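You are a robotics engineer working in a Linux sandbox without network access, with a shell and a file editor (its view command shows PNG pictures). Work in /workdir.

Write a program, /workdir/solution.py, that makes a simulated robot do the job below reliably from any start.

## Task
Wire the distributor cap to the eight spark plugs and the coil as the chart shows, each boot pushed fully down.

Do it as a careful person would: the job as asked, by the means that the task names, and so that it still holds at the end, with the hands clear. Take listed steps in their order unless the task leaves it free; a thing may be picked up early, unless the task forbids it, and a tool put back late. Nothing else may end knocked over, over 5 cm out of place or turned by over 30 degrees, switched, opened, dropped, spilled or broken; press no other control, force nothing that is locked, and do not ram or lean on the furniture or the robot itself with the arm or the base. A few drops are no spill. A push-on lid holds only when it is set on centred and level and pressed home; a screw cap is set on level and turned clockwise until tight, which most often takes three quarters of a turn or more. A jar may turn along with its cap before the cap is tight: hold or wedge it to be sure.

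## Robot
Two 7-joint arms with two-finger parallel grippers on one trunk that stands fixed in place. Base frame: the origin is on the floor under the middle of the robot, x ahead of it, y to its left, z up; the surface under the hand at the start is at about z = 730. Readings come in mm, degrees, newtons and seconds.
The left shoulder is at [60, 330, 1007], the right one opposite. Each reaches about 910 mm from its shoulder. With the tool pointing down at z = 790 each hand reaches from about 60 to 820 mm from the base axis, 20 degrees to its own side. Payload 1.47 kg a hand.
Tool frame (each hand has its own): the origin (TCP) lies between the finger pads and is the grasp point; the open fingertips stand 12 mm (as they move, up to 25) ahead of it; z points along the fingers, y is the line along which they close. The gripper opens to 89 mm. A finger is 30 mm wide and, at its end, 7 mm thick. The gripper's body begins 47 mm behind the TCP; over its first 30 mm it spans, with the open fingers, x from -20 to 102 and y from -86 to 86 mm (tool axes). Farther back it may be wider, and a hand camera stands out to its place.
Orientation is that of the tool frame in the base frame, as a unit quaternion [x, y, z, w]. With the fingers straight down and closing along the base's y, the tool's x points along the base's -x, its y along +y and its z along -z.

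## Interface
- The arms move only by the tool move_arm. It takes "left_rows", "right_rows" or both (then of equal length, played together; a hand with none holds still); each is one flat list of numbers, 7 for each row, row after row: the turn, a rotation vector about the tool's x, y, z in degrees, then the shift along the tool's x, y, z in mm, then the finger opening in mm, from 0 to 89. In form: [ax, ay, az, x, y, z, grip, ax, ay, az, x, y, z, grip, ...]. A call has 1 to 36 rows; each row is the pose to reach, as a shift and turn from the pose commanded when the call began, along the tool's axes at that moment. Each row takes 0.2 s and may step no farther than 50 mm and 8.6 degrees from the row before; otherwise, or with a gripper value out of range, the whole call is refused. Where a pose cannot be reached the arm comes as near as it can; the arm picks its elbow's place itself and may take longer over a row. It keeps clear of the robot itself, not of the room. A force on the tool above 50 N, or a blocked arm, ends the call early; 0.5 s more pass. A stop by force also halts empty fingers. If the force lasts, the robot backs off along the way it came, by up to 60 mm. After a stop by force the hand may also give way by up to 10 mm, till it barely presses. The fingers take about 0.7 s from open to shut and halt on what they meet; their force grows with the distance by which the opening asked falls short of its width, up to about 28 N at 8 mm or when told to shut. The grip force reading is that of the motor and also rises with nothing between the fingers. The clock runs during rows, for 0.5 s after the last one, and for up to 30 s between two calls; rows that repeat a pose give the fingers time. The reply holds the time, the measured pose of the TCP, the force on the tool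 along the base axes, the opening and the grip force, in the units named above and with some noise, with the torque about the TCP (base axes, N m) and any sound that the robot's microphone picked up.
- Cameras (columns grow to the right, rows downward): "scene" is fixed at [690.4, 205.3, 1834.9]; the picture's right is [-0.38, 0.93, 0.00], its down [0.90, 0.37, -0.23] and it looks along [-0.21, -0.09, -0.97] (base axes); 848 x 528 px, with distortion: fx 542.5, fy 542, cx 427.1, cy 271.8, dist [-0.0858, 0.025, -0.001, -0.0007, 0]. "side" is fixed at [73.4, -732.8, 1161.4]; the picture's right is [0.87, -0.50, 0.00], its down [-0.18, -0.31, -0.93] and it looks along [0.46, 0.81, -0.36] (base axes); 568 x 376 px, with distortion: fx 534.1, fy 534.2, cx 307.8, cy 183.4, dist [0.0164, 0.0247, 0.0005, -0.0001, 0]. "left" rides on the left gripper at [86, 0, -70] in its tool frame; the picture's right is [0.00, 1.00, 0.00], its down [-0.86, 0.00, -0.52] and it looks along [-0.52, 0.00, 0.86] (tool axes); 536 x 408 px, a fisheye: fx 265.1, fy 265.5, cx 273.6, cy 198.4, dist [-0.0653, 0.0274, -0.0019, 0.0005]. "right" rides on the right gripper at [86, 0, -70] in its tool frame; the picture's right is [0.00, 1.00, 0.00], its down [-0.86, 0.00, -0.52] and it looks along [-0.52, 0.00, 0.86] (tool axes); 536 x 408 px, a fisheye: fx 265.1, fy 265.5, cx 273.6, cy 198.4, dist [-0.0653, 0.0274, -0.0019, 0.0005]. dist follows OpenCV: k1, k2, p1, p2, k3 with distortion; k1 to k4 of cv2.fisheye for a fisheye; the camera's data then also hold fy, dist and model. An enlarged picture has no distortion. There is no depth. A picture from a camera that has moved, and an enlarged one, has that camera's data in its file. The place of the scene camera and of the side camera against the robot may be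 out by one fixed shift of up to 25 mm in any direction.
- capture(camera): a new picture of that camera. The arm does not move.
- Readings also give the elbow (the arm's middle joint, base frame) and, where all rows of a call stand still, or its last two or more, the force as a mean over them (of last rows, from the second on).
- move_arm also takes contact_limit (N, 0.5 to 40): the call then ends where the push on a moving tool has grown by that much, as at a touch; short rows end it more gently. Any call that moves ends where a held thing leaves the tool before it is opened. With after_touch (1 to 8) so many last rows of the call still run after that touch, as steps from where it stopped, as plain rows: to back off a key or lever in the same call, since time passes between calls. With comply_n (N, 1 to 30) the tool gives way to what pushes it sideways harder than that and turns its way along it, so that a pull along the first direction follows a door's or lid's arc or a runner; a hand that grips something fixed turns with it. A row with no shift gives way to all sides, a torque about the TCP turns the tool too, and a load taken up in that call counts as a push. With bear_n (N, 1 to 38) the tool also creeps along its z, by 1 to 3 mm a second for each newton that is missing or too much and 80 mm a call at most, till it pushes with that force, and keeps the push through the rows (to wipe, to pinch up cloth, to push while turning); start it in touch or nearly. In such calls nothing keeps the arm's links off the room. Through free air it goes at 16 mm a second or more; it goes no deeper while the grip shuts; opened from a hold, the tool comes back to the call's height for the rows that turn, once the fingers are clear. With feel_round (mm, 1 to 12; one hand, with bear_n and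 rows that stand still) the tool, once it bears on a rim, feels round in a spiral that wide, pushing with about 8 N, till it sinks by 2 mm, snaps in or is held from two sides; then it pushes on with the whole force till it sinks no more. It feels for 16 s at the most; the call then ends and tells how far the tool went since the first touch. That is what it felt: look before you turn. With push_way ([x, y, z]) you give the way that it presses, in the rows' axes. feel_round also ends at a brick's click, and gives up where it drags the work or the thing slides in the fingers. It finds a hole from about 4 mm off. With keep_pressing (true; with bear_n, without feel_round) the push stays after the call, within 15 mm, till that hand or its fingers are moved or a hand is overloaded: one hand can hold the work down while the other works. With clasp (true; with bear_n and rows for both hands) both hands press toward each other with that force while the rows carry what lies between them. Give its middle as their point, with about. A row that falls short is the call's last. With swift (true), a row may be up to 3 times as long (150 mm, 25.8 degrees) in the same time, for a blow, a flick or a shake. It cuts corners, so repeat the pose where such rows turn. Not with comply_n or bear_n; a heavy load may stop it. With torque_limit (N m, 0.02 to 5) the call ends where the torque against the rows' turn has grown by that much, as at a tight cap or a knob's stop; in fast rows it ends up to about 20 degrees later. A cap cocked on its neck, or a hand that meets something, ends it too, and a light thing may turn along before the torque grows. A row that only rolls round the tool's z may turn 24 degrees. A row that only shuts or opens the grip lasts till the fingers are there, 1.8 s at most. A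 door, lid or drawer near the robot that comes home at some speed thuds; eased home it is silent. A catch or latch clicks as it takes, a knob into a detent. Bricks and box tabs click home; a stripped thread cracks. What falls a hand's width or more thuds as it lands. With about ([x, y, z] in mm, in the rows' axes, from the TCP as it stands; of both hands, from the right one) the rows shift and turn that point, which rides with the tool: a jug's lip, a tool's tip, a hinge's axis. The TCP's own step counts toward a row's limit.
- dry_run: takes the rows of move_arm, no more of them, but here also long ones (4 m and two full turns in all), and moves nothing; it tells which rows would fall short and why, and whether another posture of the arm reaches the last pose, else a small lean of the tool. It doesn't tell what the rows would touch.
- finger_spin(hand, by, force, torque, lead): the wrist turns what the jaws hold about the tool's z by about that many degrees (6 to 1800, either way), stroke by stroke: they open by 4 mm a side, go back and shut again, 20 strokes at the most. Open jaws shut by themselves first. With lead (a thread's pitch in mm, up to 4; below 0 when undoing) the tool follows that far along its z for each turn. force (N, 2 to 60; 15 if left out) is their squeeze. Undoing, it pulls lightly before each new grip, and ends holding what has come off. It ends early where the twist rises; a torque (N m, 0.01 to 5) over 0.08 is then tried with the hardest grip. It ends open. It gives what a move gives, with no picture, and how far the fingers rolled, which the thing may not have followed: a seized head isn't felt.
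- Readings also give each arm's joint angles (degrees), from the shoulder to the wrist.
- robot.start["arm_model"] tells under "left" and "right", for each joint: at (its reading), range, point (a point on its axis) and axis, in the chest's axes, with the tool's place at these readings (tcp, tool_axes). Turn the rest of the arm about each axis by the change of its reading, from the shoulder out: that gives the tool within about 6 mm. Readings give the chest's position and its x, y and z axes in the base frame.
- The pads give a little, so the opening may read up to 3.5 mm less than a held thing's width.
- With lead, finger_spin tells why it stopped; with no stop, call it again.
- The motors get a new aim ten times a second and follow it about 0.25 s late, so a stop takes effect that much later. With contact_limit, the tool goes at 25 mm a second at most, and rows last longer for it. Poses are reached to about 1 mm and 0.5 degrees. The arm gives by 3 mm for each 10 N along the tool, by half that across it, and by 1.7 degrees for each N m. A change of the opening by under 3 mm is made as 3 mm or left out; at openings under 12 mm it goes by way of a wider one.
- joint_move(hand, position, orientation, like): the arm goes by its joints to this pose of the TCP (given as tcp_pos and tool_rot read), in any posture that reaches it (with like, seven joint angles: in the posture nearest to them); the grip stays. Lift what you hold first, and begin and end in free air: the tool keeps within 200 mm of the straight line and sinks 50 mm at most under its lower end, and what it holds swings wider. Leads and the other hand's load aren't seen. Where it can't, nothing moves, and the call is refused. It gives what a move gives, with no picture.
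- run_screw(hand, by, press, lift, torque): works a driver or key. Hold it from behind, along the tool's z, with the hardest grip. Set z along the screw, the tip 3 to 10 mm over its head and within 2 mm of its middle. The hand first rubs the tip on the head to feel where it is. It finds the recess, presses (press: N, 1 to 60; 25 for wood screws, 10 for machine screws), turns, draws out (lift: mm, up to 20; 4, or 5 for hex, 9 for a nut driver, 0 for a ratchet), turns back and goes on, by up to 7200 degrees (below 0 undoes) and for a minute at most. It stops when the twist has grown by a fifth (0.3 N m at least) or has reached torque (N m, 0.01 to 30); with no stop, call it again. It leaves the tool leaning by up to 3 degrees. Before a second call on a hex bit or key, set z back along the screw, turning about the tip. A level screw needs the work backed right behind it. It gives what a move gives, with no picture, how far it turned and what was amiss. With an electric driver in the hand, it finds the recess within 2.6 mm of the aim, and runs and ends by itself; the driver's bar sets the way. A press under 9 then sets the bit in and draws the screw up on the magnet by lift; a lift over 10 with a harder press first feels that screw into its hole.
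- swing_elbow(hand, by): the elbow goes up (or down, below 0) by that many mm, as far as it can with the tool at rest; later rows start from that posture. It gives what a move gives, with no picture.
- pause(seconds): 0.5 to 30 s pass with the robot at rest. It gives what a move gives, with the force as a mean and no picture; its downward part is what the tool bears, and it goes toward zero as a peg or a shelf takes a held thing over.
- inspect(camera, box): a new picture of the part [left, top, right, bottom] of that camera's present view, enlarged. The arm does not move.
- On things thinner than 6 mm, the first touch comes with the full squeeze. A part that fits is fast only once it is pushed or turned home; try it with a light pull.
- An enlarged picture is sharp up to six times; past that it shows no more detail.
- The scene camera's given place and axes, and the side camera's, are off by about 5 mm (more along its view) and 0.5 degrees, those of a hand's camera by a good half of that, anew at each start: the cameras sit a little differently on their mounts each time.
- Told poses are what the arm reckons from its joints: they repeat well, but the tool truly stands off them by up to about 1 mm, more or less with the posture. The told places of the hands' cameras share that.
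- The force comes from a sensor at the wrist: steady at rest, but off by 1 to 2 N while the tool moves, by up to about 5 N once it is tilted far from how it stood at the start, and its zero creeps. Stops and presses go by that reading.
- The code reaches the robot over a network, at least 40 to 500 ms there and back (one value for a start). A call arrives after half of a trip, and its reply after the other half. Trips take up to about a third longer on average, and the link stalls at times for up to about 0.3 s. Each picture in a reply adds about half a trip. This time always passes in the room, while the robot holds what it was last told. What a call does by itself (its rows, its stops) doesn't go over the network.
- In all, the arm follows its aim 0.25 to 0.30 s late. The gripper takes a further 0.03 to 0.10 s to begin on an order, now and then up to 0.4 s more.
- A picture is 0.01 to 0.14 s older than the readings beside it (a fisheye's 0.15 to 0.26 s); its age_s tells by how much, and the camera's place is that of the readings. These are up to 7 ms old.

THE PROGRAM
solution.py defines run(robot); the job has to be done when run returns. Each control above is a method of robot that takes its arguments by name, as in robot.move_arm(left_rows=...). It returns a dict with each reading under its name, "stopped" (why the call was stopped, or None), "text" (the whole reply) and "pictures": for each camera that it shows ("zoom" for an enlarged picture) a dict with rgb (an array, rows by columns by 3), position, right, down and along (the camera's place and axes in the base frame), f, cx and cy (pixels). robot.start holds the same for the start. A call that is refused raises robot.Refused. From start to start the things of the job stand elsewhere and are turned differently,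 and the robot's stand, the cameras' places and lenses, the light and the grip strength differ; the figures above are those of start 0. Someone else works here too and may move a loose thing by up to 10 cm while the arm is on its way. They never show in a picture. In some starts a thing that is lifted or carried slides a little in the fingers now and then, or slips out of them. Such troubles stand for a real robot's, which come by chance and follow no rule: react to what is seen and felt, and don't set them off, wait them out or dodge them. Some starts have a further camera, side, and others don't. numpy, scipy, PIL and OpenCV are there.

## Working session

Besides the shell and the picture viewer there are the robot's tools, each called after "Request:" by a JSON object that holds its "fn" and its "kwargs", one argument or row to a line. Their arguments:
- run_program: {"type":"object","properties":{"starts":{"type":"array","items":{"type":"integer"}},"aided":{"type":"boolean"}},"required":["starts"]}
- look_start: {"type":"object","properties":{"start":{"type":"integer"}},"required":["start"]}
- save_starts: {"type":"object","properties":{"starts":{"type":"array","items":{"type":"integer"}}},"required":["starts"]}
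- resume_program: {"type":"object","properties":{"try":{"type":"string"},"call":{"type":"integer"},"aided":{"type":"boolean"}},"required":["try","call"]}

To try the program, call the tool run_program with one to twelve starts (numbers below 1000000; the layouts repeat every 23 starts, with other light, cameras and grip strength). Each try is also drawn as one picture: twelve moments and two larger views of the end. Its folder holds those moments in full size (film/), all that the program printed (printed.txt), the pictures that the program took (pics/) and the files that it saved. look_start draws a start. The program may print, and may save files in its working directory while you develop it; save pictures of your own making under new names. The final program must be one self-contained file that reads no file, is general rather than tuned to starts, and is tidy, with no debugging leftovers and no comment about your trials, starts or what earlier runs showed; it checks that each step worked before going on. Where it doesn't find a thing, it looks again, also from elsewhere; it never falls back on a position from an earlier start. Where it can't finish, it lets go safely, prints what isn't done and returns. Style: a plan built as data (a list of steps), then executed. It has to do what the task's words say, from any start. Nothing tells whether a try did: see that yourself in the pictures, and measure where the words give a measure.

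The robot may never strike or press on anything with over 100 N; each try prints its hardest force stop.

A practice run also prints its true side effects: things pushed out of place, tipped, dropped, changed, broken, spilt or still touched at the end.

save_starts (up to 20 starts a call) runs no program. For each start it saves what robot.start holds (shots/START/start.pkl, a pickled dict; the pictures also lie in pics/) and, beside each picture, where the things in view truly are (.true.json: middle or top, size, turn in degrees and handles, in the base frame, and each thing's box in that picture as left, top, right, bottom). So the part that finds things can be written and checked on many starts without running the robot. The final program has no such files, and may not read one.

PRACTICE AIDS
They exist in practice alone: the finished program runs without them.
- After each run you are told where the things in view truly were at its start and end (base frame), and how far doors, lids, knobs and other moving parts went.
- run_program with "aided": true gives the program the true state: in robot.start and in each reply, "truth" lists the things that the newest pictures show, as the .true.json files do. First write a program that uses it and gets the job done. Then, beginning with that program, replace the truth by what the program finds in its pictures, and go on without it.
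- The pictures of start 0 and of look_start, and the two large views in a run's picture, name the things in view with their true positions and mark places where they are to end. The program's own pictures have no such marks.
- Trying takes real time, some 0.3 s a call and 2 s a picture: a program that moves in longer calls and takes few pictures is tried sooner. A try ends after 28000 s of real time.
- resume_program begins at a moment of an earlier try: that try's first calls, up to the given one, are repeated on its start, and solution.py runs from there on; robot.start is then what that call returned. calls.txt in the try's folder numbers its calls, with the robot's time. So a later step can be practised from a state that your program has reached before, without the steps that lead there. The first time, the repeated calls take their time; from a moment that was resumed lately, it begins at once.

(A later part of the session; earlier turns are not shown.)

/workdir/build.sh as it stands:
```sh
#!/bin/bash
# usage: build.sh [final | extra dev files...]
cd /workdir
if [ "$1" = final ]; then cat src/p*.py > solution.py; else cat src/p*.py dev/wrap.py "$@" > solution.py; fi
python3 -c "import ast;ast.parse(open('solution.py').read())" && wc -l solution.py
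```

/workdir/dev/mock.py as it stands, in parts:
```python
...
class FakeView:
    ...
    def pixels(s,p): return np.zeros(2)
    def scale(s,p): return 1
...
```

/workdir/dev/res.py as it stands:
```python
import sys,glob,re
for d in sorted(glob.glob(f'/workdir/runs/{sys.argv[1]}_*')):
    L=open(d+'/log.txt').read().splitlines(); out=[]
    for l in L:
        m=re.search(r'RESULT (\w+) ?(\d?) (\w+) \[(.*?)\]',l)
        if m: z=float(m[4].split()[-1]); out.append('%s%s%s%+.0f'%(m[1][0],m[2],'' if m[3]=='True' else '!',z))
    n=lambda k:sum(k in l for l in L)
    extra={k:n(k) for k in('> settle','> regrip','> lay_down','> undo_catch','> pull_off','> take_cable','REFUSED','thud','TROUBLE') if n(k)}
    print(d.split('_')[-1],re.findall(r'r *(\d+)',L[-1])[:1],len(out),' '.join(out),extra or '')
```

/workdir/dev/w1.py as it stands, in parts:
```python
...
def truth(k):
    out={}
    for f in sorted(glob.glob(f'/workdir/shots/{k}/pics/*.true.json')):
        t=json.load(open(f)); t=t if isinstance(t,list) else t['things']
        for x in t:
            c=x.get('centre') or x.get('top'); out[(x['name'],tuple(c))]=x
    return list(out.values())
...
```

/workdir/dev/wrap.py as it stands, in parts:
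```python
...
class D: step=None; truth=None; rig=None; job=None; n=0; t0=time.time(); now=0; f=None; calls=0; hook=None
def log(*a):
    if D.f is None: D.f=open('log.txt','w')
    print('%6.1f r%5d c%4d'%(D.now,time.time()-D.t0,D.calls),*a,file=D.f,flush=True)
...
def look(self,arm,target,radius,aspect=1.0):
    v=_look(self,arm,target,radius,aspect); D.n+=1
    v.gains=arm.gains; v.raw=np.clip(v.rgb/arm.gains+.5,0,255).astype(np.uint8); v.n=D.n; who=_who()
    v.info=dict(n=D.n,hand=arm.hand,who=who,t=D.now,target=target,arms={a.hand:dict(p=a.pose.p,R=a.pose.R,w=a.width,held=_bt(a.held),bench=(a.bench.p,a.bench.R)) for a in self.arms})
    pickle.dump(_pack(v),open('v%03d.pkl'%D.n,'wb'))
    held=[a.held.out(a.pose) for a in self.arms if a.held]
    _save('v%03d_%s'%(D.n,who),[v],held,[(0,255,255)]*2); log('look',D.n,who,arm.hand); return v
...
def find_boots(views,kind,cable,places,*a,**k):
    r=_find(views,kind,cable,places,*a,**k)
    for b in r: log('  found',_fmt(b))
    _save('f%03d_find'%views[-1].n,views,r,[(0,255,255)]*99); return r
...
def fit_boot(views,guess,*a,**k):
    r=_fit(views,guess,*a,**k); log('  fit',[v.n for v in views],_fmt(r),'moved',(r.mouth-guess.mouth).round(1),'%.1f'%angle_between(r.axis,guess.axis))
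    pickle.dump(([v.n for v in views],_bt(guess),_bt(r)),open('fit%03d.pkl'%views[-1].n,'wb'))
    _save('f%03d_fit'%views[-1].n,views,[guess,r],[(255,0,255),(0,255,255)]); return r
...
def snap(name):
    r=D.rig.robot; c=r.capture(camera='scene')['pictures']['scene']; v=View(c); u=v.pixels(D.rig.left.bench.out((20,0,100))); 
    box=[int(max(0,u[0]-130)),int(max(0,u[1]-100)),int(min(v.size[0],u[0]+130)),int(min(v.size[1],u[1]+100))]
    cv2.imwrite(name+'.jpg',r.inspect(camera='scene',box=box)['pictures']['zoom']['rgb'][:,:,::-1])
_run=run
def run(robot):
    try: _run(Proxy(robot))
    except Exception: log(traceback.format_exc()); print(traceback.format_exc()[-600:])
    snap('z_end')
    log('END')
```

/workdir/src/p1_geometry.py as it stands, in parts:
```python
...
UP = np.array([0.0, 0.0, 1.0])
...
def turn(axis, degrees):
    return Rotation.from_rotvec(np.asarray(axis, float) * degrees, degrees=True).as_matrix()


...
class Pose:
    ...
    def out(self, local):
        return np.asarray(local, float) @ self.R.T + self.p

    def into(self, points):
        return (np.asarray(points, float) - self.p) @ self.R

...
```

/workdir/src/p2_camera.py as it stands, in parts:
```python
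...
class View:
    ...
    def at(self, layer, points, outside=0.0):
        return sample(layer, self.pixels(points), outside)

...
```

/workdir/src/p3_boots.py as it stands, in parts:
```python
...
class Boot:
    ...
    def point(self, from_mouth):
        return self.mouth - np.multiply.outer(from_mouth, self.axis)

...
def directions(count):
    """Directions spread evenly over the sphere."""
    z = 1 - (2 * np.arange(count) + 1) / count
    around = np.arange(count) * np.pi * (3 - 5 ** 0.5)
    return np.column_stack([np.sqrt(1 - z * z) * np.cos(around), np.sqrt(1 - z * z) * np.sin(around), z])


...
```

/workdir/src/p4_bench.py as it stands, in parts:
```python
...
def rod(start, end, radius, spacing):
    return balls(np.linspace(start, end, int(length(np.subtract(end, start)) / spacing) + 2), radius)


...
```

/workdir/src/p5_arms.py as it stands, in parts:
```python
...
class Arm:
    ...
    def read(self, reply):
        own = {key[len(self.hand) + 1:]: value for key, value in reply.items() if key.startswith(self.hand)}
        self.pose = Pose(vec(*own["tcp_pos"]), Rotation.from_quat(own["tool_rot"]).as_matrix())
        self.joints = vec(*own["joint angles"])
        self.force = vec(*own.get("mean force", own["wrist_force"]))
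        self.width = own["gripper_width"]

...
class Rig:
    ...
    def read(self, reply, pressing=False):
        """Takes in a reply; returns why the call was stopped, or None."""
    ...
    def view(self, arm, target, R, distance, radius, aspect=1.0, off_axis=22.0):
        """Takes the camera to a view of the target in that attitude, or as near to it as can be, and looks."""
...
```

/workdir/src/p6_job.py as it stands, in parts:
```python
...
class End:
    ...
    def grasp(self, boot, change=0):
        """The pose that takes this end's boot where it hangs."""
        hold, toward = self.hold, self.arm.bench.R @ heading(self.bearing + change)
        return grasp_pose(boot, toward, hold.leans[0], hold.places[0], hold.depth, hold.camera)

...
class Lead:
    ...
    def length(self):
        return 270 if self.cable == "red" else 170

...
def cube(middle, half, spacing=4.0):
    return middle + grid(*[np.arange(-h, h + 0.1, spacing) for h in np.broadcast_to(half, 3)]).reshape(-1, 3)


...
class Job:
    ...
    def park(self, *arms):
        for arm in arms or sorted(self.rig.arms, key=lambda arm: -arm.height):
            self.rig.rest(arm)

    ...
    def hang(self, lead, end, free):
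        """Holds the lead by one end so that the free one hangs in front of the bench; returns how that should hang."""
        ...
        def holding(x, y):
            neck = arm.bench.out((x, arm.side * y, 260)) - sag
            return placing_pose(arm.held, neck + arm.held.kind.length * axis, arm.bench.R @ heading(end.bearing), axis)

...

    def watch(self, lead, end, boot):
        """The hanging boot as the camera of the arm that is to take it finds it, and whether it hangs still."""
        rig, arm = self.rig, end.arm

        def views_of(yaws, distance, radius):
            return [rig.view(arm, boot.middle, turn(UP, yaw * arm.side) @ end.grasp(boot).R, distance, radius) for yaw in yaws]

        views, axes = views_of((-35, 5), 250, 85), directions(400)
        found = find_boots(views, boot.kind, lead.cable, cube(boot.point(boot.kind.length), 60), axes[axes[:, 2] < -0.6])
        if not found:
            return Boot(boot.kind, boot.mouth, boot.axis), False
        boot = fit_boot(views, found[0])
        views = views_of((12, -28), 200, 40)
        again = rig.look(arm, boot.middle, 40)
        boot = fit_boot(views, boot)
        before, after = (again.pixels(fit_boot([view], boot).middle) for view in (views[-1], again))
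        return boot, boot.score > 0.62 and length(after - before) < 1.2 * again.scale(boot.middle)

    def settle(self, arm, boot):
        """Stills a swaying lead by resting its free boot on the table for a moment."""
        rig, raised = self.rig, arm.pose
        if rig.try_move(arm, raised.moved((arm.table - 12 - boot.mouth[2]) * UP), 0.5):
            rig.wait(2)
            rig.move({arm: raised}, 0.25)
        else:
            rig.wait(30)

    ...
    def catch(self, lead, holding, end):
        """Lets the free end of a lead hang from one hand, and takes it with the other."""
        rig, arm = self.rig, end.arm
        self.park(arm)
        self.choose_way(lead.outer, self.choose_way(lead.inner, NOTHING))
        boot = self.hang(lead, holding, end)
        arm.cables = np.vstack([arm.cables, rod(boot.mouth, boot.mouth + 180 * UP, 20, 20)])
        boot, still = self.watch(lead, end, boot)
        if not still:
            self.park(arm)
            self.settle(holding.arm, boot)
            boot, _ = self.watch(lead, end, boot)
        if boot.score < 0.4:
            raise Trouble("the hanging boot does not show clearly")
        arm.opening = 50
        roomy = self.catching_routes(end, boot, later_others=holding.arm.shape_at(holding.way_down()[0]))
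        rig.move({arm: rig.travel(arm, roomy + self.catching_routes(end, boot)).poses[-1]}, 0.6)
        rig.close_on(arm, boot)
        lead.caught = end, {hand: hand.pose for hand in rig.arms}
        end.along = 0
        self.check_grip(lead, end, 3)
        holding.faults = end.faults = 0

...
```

```bash
cd /workdir; sed -n 262,296p runs/014_start1/log.txt | cut -c1-190; ls runs/014_start1 | tr '\n' ' ' | cut -c1-1500; cat dev/mont.py; python3 dev/mont.py runs/014_start1 4 380x380 v034_watch v035_watch v036_watch v037_watch v039_watch v040_watch v041_watch v044_watch
```

```text
 275.0 r  621 c 141   fit [36, 37] black mid [-86.1   5.1 228.6] ax [-0.82 -0.28 -0.5 ] s 0.05 moved [ 0.4  5.1 -1.5] 13.5
 275.0 r  621 c 141   fit [37] black mid [-86.2   5.1 228.5] ax [-0.84 -0.27 -0.48] s 0.07 moved [-0.4  0.2  0.3] 1.9
 275.0 r  621 c 141   fit [38] black mid [-86.6   5.  228.4] ax [-0.83 -0.26 -0.49] s 0.06 moved [-0.7  0.2  0. ] 1.7
 275.0 r  621 c 141 < watch black mid [-86.1   5.1 228.6] ax [-0.82 -0.28 -0.5 ] s 0.05 False
 275.0 r  621 c 141 > park right
 278.6 r  626 c 142   move_arm r p[ 320   56 1194] q[-61  -1 133  84 -31  99 -97] F[ 0  0 -1] w88.9 n5 
 285.9 r  644 c 143   move_arm r p[ 399 -430 1081] q[-114   53  130  119  -38  100   23] F[0 0 0] w88.9 n32 
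 290.1 r  655 c 144   joint_move r p[ 400 -430 1080] q[ 20 -28 -28 122 -13  84  -4] F[0 0 0] w88.9 n0 
 290.1 r  655 c 144 > settle left
 294.1 r  665 c 145   move_arm l p[397 170 957] q[ 69 -39 -56 147   3  48 -78] F[0 0 0] w13.3 n16 
 304.0 r  687 c 147   move_arm l p[ 396  170 1189] q[ 69 -39 -42 113   6  81 -63] F[ 0  0 -1] w13.3 n31 
 304.0 r  687 c 147 > watch tower 3
 310.4 r  703 c 148   move_arm r p[ 381 -413 1210] q[ 20 -24 -23  97 -10 105  -4] F[0 0 0] w88.9 n5 
 313.7 r  709 c 149   joint_move r p[ 150  105 1152] q[ 48 -16  41 107 -25  79 -84] F[ 0  0 -1] w88.9 n0 
 315.4 r  713 c 150   joint_move r p[ 357   42 1108] q[  37  -12   20  110  -13   68 -118] F[ 0  0 -1] w88.9 n0 
 315.4 r  714 c 151 look 39 watch right
 321.3 r  726 c 152   move_arm r p[ 296   -3 1239] q[  38  -19   20   95   -9   90 -122] F[ 0  0 -1] w88.9 n6 
 323.8 r  732 c 153   move_arm r p[ 424   45 1121] q[ 31  12  15  78   1  92 -97] F[0 0 0] w88.9 n8 
 323.8 r  734 c 154 look 40 watch right
 323.8 r  734 c 154   found black mid [-127.9   16.2  252.2] ax [ 0.05  0.13 -0.99] s 0.66
 323.8 r  734 c 154   found black mid [  5.1  -6.6 171.6] ax [ 0.82  0.4  -0.41] s 0.41
 323.8 r  734 c 154   found black mid [-44.5  38.  167.3] ax [ 0.44  0.35 -0.83] s 0.37
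 323.8 r  734 c 154   fit [39, 40] black mid [-125.9   17.5  250.7] ax [-0.21  0.15 -0.97] s 0.45 moved [-2.5  1.8 -1.1] 14.9
 326.5 r  741 c 155   joint_move r p[ 342   54 1090] q[ -15  -33   62  116   14   63 -120] F[ 0  0 -1] w88.9 n0 
 326.5 r  743 c 156 look 41 watch right
 329.5 r  752 c 157   joint_move r p[ 355   32 1090] q[  52  -21    0  126   -4   50 -150] F[-1  0 -1] w88.9 n0 
 329.5 r  754 c 158 look 42 watch right
 329.5 r  757 c 159 look 43 watch right
 329.5 r  757 c 159   fit [41, 42] black mid [-125.6   16.6  248.2] ax [-0.16  0.16 -0.97] s 0.11 moved [ 1.1 -0.9 -2.6] 3.1
 329.5 r  757 c 159   fit [42] black mid [-126.4   17.8  248.2] ax [-0.1   0.11 -0.99] s 0.06 moved [ 0.2  0.3 -0.3] 4.4
 329.5 r  757 c 159   fit [43] black mid [-123.    17.5  250.8] ax [-0.18  0.16 -0.97] s 0.04 moved [2.1 0.8 2.6] 1.5
 329.5 r  757 c 159 < watch black mid [-125.6   16.6  248.2] ax [-0.16  0.16 -0.97] s 0.11 False
 329.5 r  757 c 159 TROUBLE in catch the hanging boot does not show clearly
 329.5 r  757 c 159 > retreat
 329.5 r  757 c 159 > catch plug 3 tower 3
calls.txt ck0033_pick.pkl ck0033_wire.pkl ck0048_catch.pkl ck0063_fit_inner.pkl ck0065_fit.pkl ck0087_fit.pkl ck0111_pick.pkl ck0111_wire.pkl ck0128_catch.pkl ck0159_catch.pkl ck0174_fit_inner.pkl ck0176_fit.pkl ck0198_fit.pkl f017_find.jpg f017_fit.jpg f019_find.jpg f019_fit.jpg f020_fit.jpg f022_find.jpg f022_fit.jpg f024_fit.jpg f025_fit.jpg f030_find.jpg f030_fit.jpg f032_find.jpg f032_fit.jpg f033_fit.jpg f035_find.jpg f035_fit.jpg f037_fit.jpg f038_fit.jpg f040_find.jpg f040_fit.jpg f042_fit.jpg f043_fit.jpg f045_find.jpg f045_fit.jpg f047_fit.jpg f048_fit.jpg film film.png fit017.pkl fit019.pkl fit020.pkl fit022.pkl fit024.pkl fit025.pkl fit030.pkl fit032.pkl fit033.pkl fit035.pkl fit037.pkl fit038.pkl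 fit040.pkl fit042.pkl fit043.pkl fit045.pkl fit047.pkl fit048.pkl log.txt pics printed.txt solution.py v001.pkl v001_wide_view.jpg v002.pkl v002_wide_view.jpg v003.pkl v003_calibrate.jpg v004.pkl v004_calibrate.jpg v005.pkl v005_calibrate.jpg v006.pkl v006_calibrate.jpg v007.pkl v007_calibrate.jpg v008.pkl v008_calibrate.jpg v009.pkl v009_wide_view.jpg v010.pkl v010_calibrate.jpg v011.pkl v011_calibrate.jpg v012.pkl v012_calibrate.jpg v013.pkl v013_calibrate.jpg v014.pkl v014_calibrate.jpg v015.pkl v015_calibrate.jpg v016.pkl v016_survey.jpg v017.pkl v017_survey.jpg v018.pkl v018_look_closely.jpg v019.pkl v019_look_closely.jpg v020.pkl v020_take_boot.jpg v021.pkl v021_watch.jpg v022.pkl v022_watch.jpg v023.pkl v023_watch.jpg v024.pkl v024_watch.jpg v025.pkl v025_watch.jp
import sys,cv2,numpy as np,glob,os
# usage: mont.py dir cols size names...
d=sys.argv[1]; cols=int(sys.argv[2]); w,h=map(int,sys.argv[3].split('x')); ims=[]
if not os.path.isdir(d): d=sorted(glob.glob(f'/workdir/runs/{d}*'))[-1]
for n in sys.argv[4:]:
  for f in sorted(glob.glob(f'{d}/{n}.png')+glob.glob(f'{d}/{n}.jpg')):
    i=cv2.imread(f); k=min(w/i.shape[1],h/i.shape[0]); i=cv2.resize(i,None,fx=k,fy=k,interpolation=cv2.INTER_AREA if k<1 else cv2.INTER_CUBIC)
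    o=np.zeros((h,w,3),np.uint8); o[:i.shape[0],:i.shape[1]]=i[:h,:w]; cv2.putText(o,os.path.basename(f)[:-4],(4,14),0,0.5,(0,255,255),1); ims.append(o)
while len(ims)%cols: ims.append(ims[0]*0)
cv2.imwrite('/workdir/v/a.png',np.vstack([np.hstack(ims[i:i+cols]) for i in range(0,len(ims),cols)]))
```

View /workdir/v/a.png

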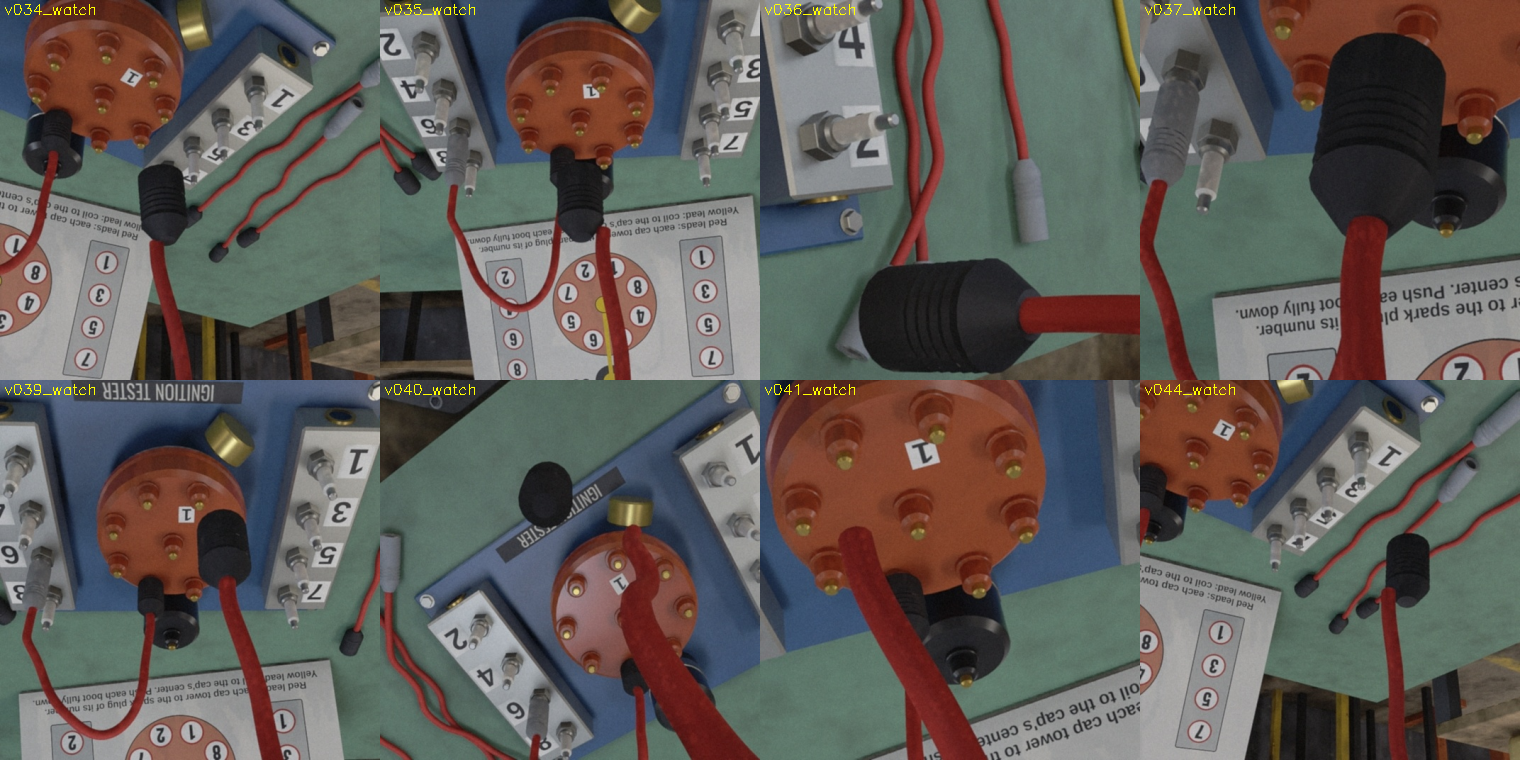

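```bash
cd /workdir; for s in 14 19; do echo == $s; n=$(grep -n "> settle" runs/014_start$s/log.txt | cut -d: -f1); sed -n "$((n-26)),$((n+22))p" runs/014_start$s/log.txt | grep -v "look \|found" | cut -c1-170; done
```

```text
== 14
  84.2 r  140 c  48 > hang plug 6 tower 6
  91.5 r  164 c  49   move_arm r p[ 365 -369 1190] q[ 41 -37 -47 106  10 103 -90] F[0 0 0] w12.7 n20 
  93.8 r  173 c  50   joint_move r p[ 353 -163 1190] q[ 68 -46 -36 119   4  80 -56] F[0 0 0] w12.7 n0 
  93.8 r  173 c  50 > watch tower 6
 100.5 r  192 c  51   move_arm l p[ 262   14 1102] q[ -5 -72  43 141  48  68 168] F[0 0 0] w88.8 n29 
 107.2 r  211 c  53   joint_move l p[ 248  -53 1102] q[ 37 -19  38 117 -24  74 -92] F[ 0 -1  0] w88.8 n0 
 107.2 r  214 c  54   fit [21, 22] black mid [-103.3  -29.7  229.9] ax [-0.05  0.03 -1.  ] s 0.60 moved [ 3.5 -1.5 -0.4] 5.8
 109.2 r  218 c  55   move_arm l p[ 310  -69 1063] q[ 32  -6  39 111 -30  74 -85] F[ 0 -1  0] w88.8 n3 
 112.1 r  225 c  57   move_arm l p[ 311  -34 1063] q[  43  -27   18  136  -16   45 -136] F[ 0 -1  0] w88.8 n8 
 112.1 r  230 c  59   fit [23, 24] black mid [-117.3  -29.9  239.8] ax [ 0.02  0.02 -1.  ] s 0.59 moved [-12.8  -1.1   9.9] 3.9
 112.1 r  230 c  59   fit [24] black mid [-114.5  -31.7  237.7] ax [-0.06  0.01 -1.  ] s 0.90 moved [ 1.6 -1.9 -2.1] 4.4
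 112.1 r  230 c  59   fit [25] black mid [-114.4  -31.8  237.6] ax [-0.06  0.01 -1.  ] s 0.87 moved [ 1.6 -1.9 -2.2] 4.5
 112.1 r  230 c  59 < watch black mid [-117.3  -29.9  239.8] ax [ 0.02  0.02 -1.  ] s 0.59 False
 112.1 r  230 c  59 > park left
 115.7 r  237 c  60   move_arm l p[ 255   30 1193] q[  46  -42   15  125  -10   70 -144] F[0 0 0] w88.8 n6 
 119.4 r  245 c  61   joint_move l p[ 400  430 1080] q[  9 -26 -20 122  -9  83  -8] F[0 0 0] w88.8 n0 
 120.7 r  249 c  62   joint_move l p[ 400  430 1080] q[ 18 -28 -26 122 -12  84  -4] F[ 0 -1  0] w88.8 n0 
 120.7 r  249 c  62 > settle right
 124.7 r  260 c  63   move_arm r p[ 354 -162  957] q[ 64 -48 -51 155  -3  48 -71] F[0 0 0] w12.7 n16 
 134.5 r  289 c  65   move_arm r p[ 353 -163 1190] q[ 67 -46 -36 119   4  80 -57] F[0 0 0] w12.7 n31 
 134.5 r  289 c  65 > watch tower 6
 141.2 r  304 c  66   move_arm l p[ 259   -2 1098] q[ -6 -73  46 140  50  66 170] F[ 0 -1  0] w88.8 n29 
 147.8 r  321 c  68   joint_move l p[ 245  -70 1096] q[ 36 -14  42 114 -27  76 -89] F[ 0 -1 -1] w88.8 n0 
 147.8 r  324 c  69   fit [26, 27] black mid [-118.7  -29.9  240.3] ax [ 0.03  0.01 -1.  ] s 0.51 moved [ 3.9 -0.4 -1. ] 5.7
 149.8 r  328 c  70   move_arm l p[ 285  -72 1070] q[ 33  -8  43 113 -33  76 -81] F[-1 -1  0] w88.8 n2 
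 152.6 r  334 c  72   move_arm l p[ 289  -28 1069] q[  47  -33   17  142  -20   42 -130] F[-1 -1  0] w88.8 n8 
 152.6 r  338 c  74   fit [28, 29] black mid [-118.5  -30.4  240.2] ax [ 0.03 -0.02 -1.  ] s 0.82 moved [ 0.2 -1.1 -0.1] 1.9
 152.6 r  338 c  74   fit [29] black mid [-114.8  -32.5  237.7] ax [-0.03 -0.01 -1.  ] s 0.91 moved [ 2.7 -1.6 -2.4] 3.6
 152.6 r  338 c  74   fit [30] black mid [-114.6  -32.5  237.8] ax [-0.02 -0.01 -1.  ] s 0.91 moved [ 3.  -1.6 -2.4] 3.3
 152.6 r  338 c  74 < watch black mid [-118.5  -30.4  240.2] ax [ 0.03 -0.02 -1.  ] s 0.82 True
 155.7 r  343 c  75   move_arm l p[ 286  -58 1040] q[ 34 -18  37 128 -29  58 -92] F[ 0 -1  0] w50.0 n6 
 157.4 r  347 c  76   move_arm l p[327 -55 982] q[ 30 -12  36 133 -38  48 -86] F[-1 -1  0] w50.0 n4 
== 19
  73.3 r  132 c  48 > choose_way tower 6
  73.3 r  133 c  48 > choose_way plug 6
  73.3 r  134 c  48 > hang plug 6 tower 6
  79.9 r  152 c  49   move_arm r p[ 504 -318 1189] q[   4    9  -24   75   35  115 -114] F[ 1 -2  1] w13.3 n19 
  82.9 r  163 c  50   move_arm r p[ 457 -142 1190] q[ 17  -6 -10  93  34  97 -95] F[ 0 -2  1] w13.3 n10 
  82.9 r  163 c  50 > watch tower 6
  86.3 r  174 c  51   joint_move l p[ 333   11 1101] q[  49  -33    7  137  -21   49 -134] F[0 0 0] w88.9 n0 
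  88.7 r  182 c  53   move_arm l p[ 332  -54 1101] q[ 38  -6  31 107 -33  79 -84] F[0 0 0] w88.9 n8 
  88.7 r  184 c  54   fit [21, 22] black mid [-105.1  -50.1  243.3] ax [ 0.19 -0.02 -0.98] s 0.70 moved [ 1.9 -1.   0.3] 2.1
  91.1 r  189 c  55   move_arm l p[ 369  -64 1062] q[ 39   4  33 107 -49  82 -68] F[0 0 0] w88.9 n3 
  93.4 r  196 c  57   move_arm l p[ 365  -12 1062] q[  42  -27   14  142  -42   35 -108] F[0 0 0] w88.9 n8 
  93.4 r  201 c  59   fit [23, 24] black mid [-104.7  -50.5  243.5] ax [ 0.1   0.   -0.99] s 0.80 moved [-1.3 -0.2 -0. ] 5.5
  93.4 r  201 c  59   fit [24] black mid [-99.6 -53.1 241.4] ax [ 0.04  0.01 -1.  ] s 0.69 moved [ 4.6 -1.4 -2.2] 3.4
  93.4 r  201 c  59   fit [25] black mid [-99.6 -53.2 239.4] ax [ 0.28 -0.12 -0.95] s 0.71 moved [ 9.4 -2.5 -3.3] 12.6
  93.4 r  201 c  59 < watch black mid [-104.7  -50.5  243.5] ax [ 0.1   0.   -0.99] s 0.80 False
  93.4 r  201 c  59 > park left
  96.2 r  207 c  60   move_arm l p[ 306   43 1192] q[  51  -44   11  133  -29   59 -124] F[0 0 0] w88.9 n6 
  99.5 r  216 c  61   joint_move l p[ 400  431 1080] q[  9 -26 -20 122  -8  83  -8] F[0 0 0] w88.9 n0 
 100.5 r  219 c  62   joint_move l p[ 400  431 1080] q[ 19 -28 -27 122 -12  84  -4] F[0 0 0] w88.9 n0 
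 100.5 r  219 c  62 > settle right
 104.3 r  229 c  63   move_arm r p[ 457 -142  952] q[  17   -3   -8  127   38   65 -115] F[ 1 -2  1] w12.9 n16 
 113.9 r  253 c  65   move_arm r p[ 457 -144 1190] q[ 16  -6  -9  93  34  97 -95] F[ 1 -2  1] w12.9 n32 
 113.9 r  253 c  65 > watch tower 6
 117.2 r  262 c  66   joint_move l p[ 333    7 1092] q[  47  -35   10  142  -27   41 -128] F[0 0 0] w88.9 n0 
 119.6 r  269 c  68   move_arm l p[ 334  -69 1092] q[ 35  -2  38 106 -40  81 -79] F[0 0 0] w88.9 n8 
 119.6 r  270 c  69   fit [26, 27] black mid [-104.7  -52.9  241.2] ax [ 0.11  0.01 -0.99] s 0.66 moved [ 0.3 -2.   0.8] 3.7
 121.0 r  273 c  70   move_arm l p[ 379  -67 1066] q[ 34   6  37 102 -45  83 -72] F[-1  0  0] w88.9 n2 
 123.3 r  282 c  72   move_arm l p[ 373  -19 1066] q[  36  -24   19  137  -32   39 -118] F[0 0 0] w88.9 n8 
 123.3 r  284 c  74   fit [28, 29] black mid [-104.4  -53.3  241.5] ax [ 0.08 -0.01 -1.  ] s 0.81 moved [-0.1 -0.8  0.3] 2.1
 123.3 r  285 c  74   fit [29] black mid [-102.1  -54.5  240. ] ax [ 0.07 -0.01 -1.  ] s 0.93 moved [ 2.4 -0.7 -1.5] 0.5
 123.3 r  285 c  74   fit [30] black mid [-102.   -54.6  239.7] ax [ 0.07 -0.01 -1.  ] s 0.93 moved [ 2.4 -0.7 -1.8] 0.6
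 123.3 r  285 c  74 < watch black mid [-104.4  -53.3  241.5] ax [ 0.08 -0.01 -1.  ] s 0.81 True
 125.6 r  290 c  75   move_arm l p[ 380  -51 1039] q[ 30  -5  34 118 -41  64 -83] F[0 0 0] w49.9 n6 
 127.2 r  294 c  76   move_arm l p[423 -39 985] q[ 27   1  32 121 -48  56 -79] F[0 0 0] w49.9 n4 
 128.4 r  297 c  77   move_arm l p[422 -39 984] q[ 27   1  32 121 -48  56 -79] F[0 0 0] w15.6 n1 
```

```bash
cd /workdir; for s in 15 22; do echo == $s; n=$(grep -n "> regrip" runs/014_start$s/log.txt | head -1| cut -d: -f1); sed -n "$((n-14)),$((n+22))p" runs/014_start$s/log.txt | sed 's/q\[[^]]*\]//' | cut -c1-150; done
```

```text
== 15
 181.0 r  425 c  95   move_arm r p[ 519 -138  850]  F[ 0  0 -1] w18.7 n13 stopped in row 8 (right hand): the force on the tool changed by as much as w
 183.9 r  433 c  96   move_arm r p[ 524 -138  850]  F[-2  0 -1] w18.7 n17 stopped in row 10 (right hand): the force on the tool changed by as much as 
 185.0 r  437 c  97   move_arm r p[ 522 -140  849]  F[-1  0 -1] w18.7 n1 
 185.0 r  437 c  97 < centre True
 185.0 r  437 c  97 < enter [-0.9  0.  -1.5] home False off [ 0.1  0.6 28.9]
 185.0 r  437 c  97 > push plug 6
 186.1 r  440 c  98   move_arm r p[ 521 -139  845]  F[-1  2 -1] w18.7 n1 
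 187.3 r  444 c  99   move_arm r p[ 521 -138  844]  F[-3  0  6] w18.7 n1 
 188.4 r  446 c 100   move_arm r p[ 521 -138  843]  F[-2 -1 12] w18.7 n1 
 189.5 r  449 c 101   move_arm r p[ 521 -138  842]  F[-4 -2 19] w18.7 n1 
 190.6 r  453 c 102   move_arm r p[ 521 -139  840]  F[-3 -2 23] w18.7 n1 
 191.7 r  456 c 103   move_arm r p[ 521 -139  838]  F[-4 -3 28] w18.7 n1 
 192.8 r  459 c 104   move_arm r p[ 521 -139  838]  F[ 1  3 -2] w18.7 n1 
 192.8 r  459 c 104 < push False home False off [-0.4  1.1 17.7]
 192.8 r  459 c 104 > regrip plug 6
 192.8 r  459 c 104 > check_grip plug 6
 192.8 r  461 c 105 look 29 check_grip right
 192.8 r  461 c 105   neck_shift 0.0
 194.7 r  464 c 106   move_arm r p[ 520 -139  838]  F[-1  0 -1] w23.9 n1 
 195.8 r  465 c 107   move_arm r p[ 520 -139  843]  F[-1  1 -2] w23.9 n1 
 197.1 r  467 c 108   move_arm r p[ 521 -140  843]  F[1 1 0] w18.7 n1 
 197.1 r  467 c 108 > push plug 6
 198.2 r  469 c 109   move_arm r p[ 521 -140  842]  F[ 0 -2  7] w18.7 n1 
 199.2 r  472 c 110   move_arm r p[ 521 -140  842]  F[-2 -4 16] w18.7 n1 
 200.3 r  476 c 111   move_arm r p[ 521 -140  841]  F[-2 -2 21] w18.7 n1 
 201.5 r  479 c 112   move_arm r p[ 521 -140  839]  F[-3 -3 27] w18.7 n1 
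 202.6 r  483 c 113   move_arm r p[ 521 -139  833]  F[ 1  1 20] w18.7 n1  heard: snap
 203.7 r  484 c 114   move_arm r p[ 521 -139  833]  F[-2 -2 30] w18.7 n1 
 204.7 r  487 c 115   move_arm r p[ 521 -139  833]  F[ 0 -1  0] w18.7 n1 
 204.7 r  487 c 115 < push True home True off [-0.2  2.   7.2]
 204.7 r  487 c 115 > leave plug 6
 204.7 r  487 c 115 RESULT plug 6 True [-0.2  2.   7.2]
 206.0 r  489 c 116   move_arm r p[ 521 -139  833]  F[-1  0 -1] w26.0 n1 
 207.9 r  490 c 117   move_arm r p[ 516 -207  851]  F[-1  0 -2] w26.0 n4 
 210.0 r  492 c 118   move_arm r p[ 513 -307  980]  F[-1  0 -2] w26.0 n6 
 210.0 r  492 c 118 > wire red plug 3 tower 3
 210.0 r  492 c 118 > pick
== 22
 158.9 r  374 c  97 < centre True
 158.9 r  374 c  97 < enter [0.3 0.1 0.6] home False off [ 0.4 -1.  25.5]
 158.9 r  374 c  97 > push plug 6
 159.7 r  376 c  98   move_arm r p[596 -66 847]  F[1 0 0] w18.9 n1 
 160.6 r  378 c  99   move_arm r p[595 -66 846]  F[-1 -1  6] w18.9 n1 
 161.5 r  380 c 100   move_arm r p[595 -65 842]  F[-2  0  6] w18.9 n1 
 162.4 r  382 c 101   move_arm r p[594 -65 841]  F[-2 -1 10] w18.9 n1 
 163.3 r  384 c 102   move_arm r p[595 -65 835]  F[2 2 7] w18.9 n1 
 164.2 r  385 c 103   move_arm r p[595 -65 834]  F[-2  0 13] w18.9 n1 
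 165.1 r  387 c 104   move_arm r p[595 -65 834]  F[-3 -1 18] w18.9 n1 
 166.0 r  389 c 105   move_arm r p[595 -65 833]  F[-2 -1 22] w18.9 n1 
 166.8 r  391 c 106   move_arm r p[595 -65 832]  F[-5 -2 29] w18.9 n1 
 167.7 r  394 c 107   move_arm r p[595 -65 832]  F[0 1 1] w18.9 n1 
 167.7 r  394 c 107 < push False home False off [-0.1 -0.1  7.2]
 167.7 r  394 c 107 > regrip plug 6
 167.7 r  394 c 107 > check_grip plug 6
 167.7 r  396 c 108 look 29 check_grip right
 167.7 r  396 c 108   neck_shift 0.0
 169.1 r  397 c 109   move_arm r p[595 -65 832]  F[0 0 1] w24.1 n1 
 170.0 r  398 c 110   move_arm r p[595 -65 833]  F[0 0 1] w24.1 n1 
 171.1 r  399 c 111   move_arm r p[595 -65 833]  F[0 0 0] w18.9 n1 
 171.1 r  399 c 111 > push plug 6
 172.0 r  401 c 112   move_arm r p[595 -65 833]  F[-3 -2  8] w18.9 n1 
 172.9 r  402 c 113   move_arm r p[594 -65 833]  F[-3 -2 14] w18.9 n1 
 173.8 r  404 c 114   move_arm r p[594 -66 833]  F[-3 -3 20] w18.9 n1 
 174.7 r  406 c 115   move_arm r p[594 -66 833]  F[-3 -3 26] w18.9 n1 
 175.5 r  407 c 116   move_arm r p[595 -66 833]  F[-2 -2 31] w18.9 n1 
 176.4 r  409 c 117   move_arm r p[594 -66 827]  F[ 0  0 25] w18.9 n1  heard: snap
 177.3 r  412 c 118   move_arm r p[594 -65 827]  F[0 0 3] w18.9 n1 
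 177.3 r  412 c 118 < push True home True off [-0.2 -0.3  0.8]
 177.3 r  412 c 118 > leave plug 6
 177.3 r  412 c 118 RESULT plug 6 True [-0.2 -0.3  0.8]
 178.4 r  414 c 119   move_arm r p[595 -66 826]  F[0 0 0] w26.0 n1 
 179.9 r  415 c 120   move_arm r p[ 604 -133  845]  F[1 0 1] w26.0 n4 
 181.9 r  417 c 121   move_arm r p[ 613 -232  975]  F[0 0 1] w26.0 n6 
 181.9 r  417 c 121 > wire red plug 3 tower 3
 181.9 r  417 c 121 > pick
```

```bash
cd /workdir; grep -h "fit \[[0-9]*, [0-9]*\] black mid \[ *-[0-9. ]* [-0-9. ]* 2[0-9][0-9]\." runs/013_*/log.txt | sed 's/.*ax \[\(.*\)\] s \([0-9.]*\).*/\1 \2/' | awk '$4>0.6{print $3}' | sort -n | uniq -c | tail -5
python3 - <<'E'
p='src/p6_job.py'; s=open(p).read()
a=s.index("    def watch("); b=s.index("    def settle(")
s=s[:a]+'''    def watch(self, lead, end, expected):
        """The hanging boot as the camera of the arm that is to take it finds it, and whether it hangs still."""
        rig, arm, R = self.rig, end.arm, end.grasp(expected).R

        def views_of(boot, yaws, distance, radius):
            return [rig.view(arm, boot.middle, turn(UP, yaw * arm.side) @ R, distance, radius) for yaw in yaws]

        views, axes = views_of(expected, (-35, 5), 250, 85), directions(400)
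        found = find_boots(views, expected.kind, lead.cable, cube(expected.point(expected.kind.length), 60), axes[axes[:, 2] < -0.6])
        found = [boot for boot in found if boot.axis[2] < -0.6]
        if not found:
            return expected, False
        boot = fit_boot(views, found[0])
        views = views_of(boot, (12, -28), 200, 40)
        again = rig.look(arm, boot.middle, 40)
        boot = fit_boot(views, fit_boot(views, boot))
        before, after = (again.pixels(fit_boot([view], boot).middle) for view in (views[-1], again))
        return boot, boot.score > 0.62 and length(after - before) < 1.2 * again.scale(boot.middle)

'''+s[b:]
s=s.replace('''        boot = self.hang(lead, holding, end)
        arm.cables = np.vstack([arm.cables, rod(boot.mouth, boot.mouth + 180 * UP, 20, 20)])
        boot, still = self.watch(lead, end, boot)
        if not still:
            self.park(arm)
            self.settle(holding.arm, boot)
            boot, _ = self.watch(lead, end, boot)
''','''        expected = self.hang(lead, holding, end)
        arm.cables = np.vstack([arm.cables, rod(expected.mouth, expected.mouth + 180 * UP, 20, 20)])
        boot, still = self.watch(lead, end, expected)
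        if not still:
            self.park(arm)
            self.settle(holding.arm, boot)
            boot, _ = self.watch(lead, end, expected)
''')
open(p,'w').write(s)
p='dev/wrap.py'; s=open(p).read()
s=s.replace('''    snap('z_end')
''','''    snap('z_end'); verdict()
''')
s=s.replace('''_run=run
''','''def verdict():
    if not D.truth: return
    T=D.truth if isinstance(D.truth,list) else D.truth.get('things',[]); E=D.rig.left.bench; out=[]
    B=np.array([E.into(t['centre']) for t in T if 'boot' in t.get('name','')]); B[:,2]+=E.p[2]-730
    for p in D.job.posts.values():
        d=B-p.at(p.seat+p.kind.length/2); k=length(d).argmin()
        if length(d[k])<25: out.append('%s%s%+.1f'%(p.name[0],p.name[-1],d[k,2]))
    log('VERDICT',len(out),*out)
_run=run
''')
open(p,'w').write(s)
p='dev/res.py'; s=open(p).read()
s+="    print('      ',*[l[20:] for l in L if 'VERDICT' in l])\n"
open(p,'w').write(s)
E
./build.sh
```

```text
    105 -1.
     49 -0.99
      5 -0.98
1855 solution.py
```

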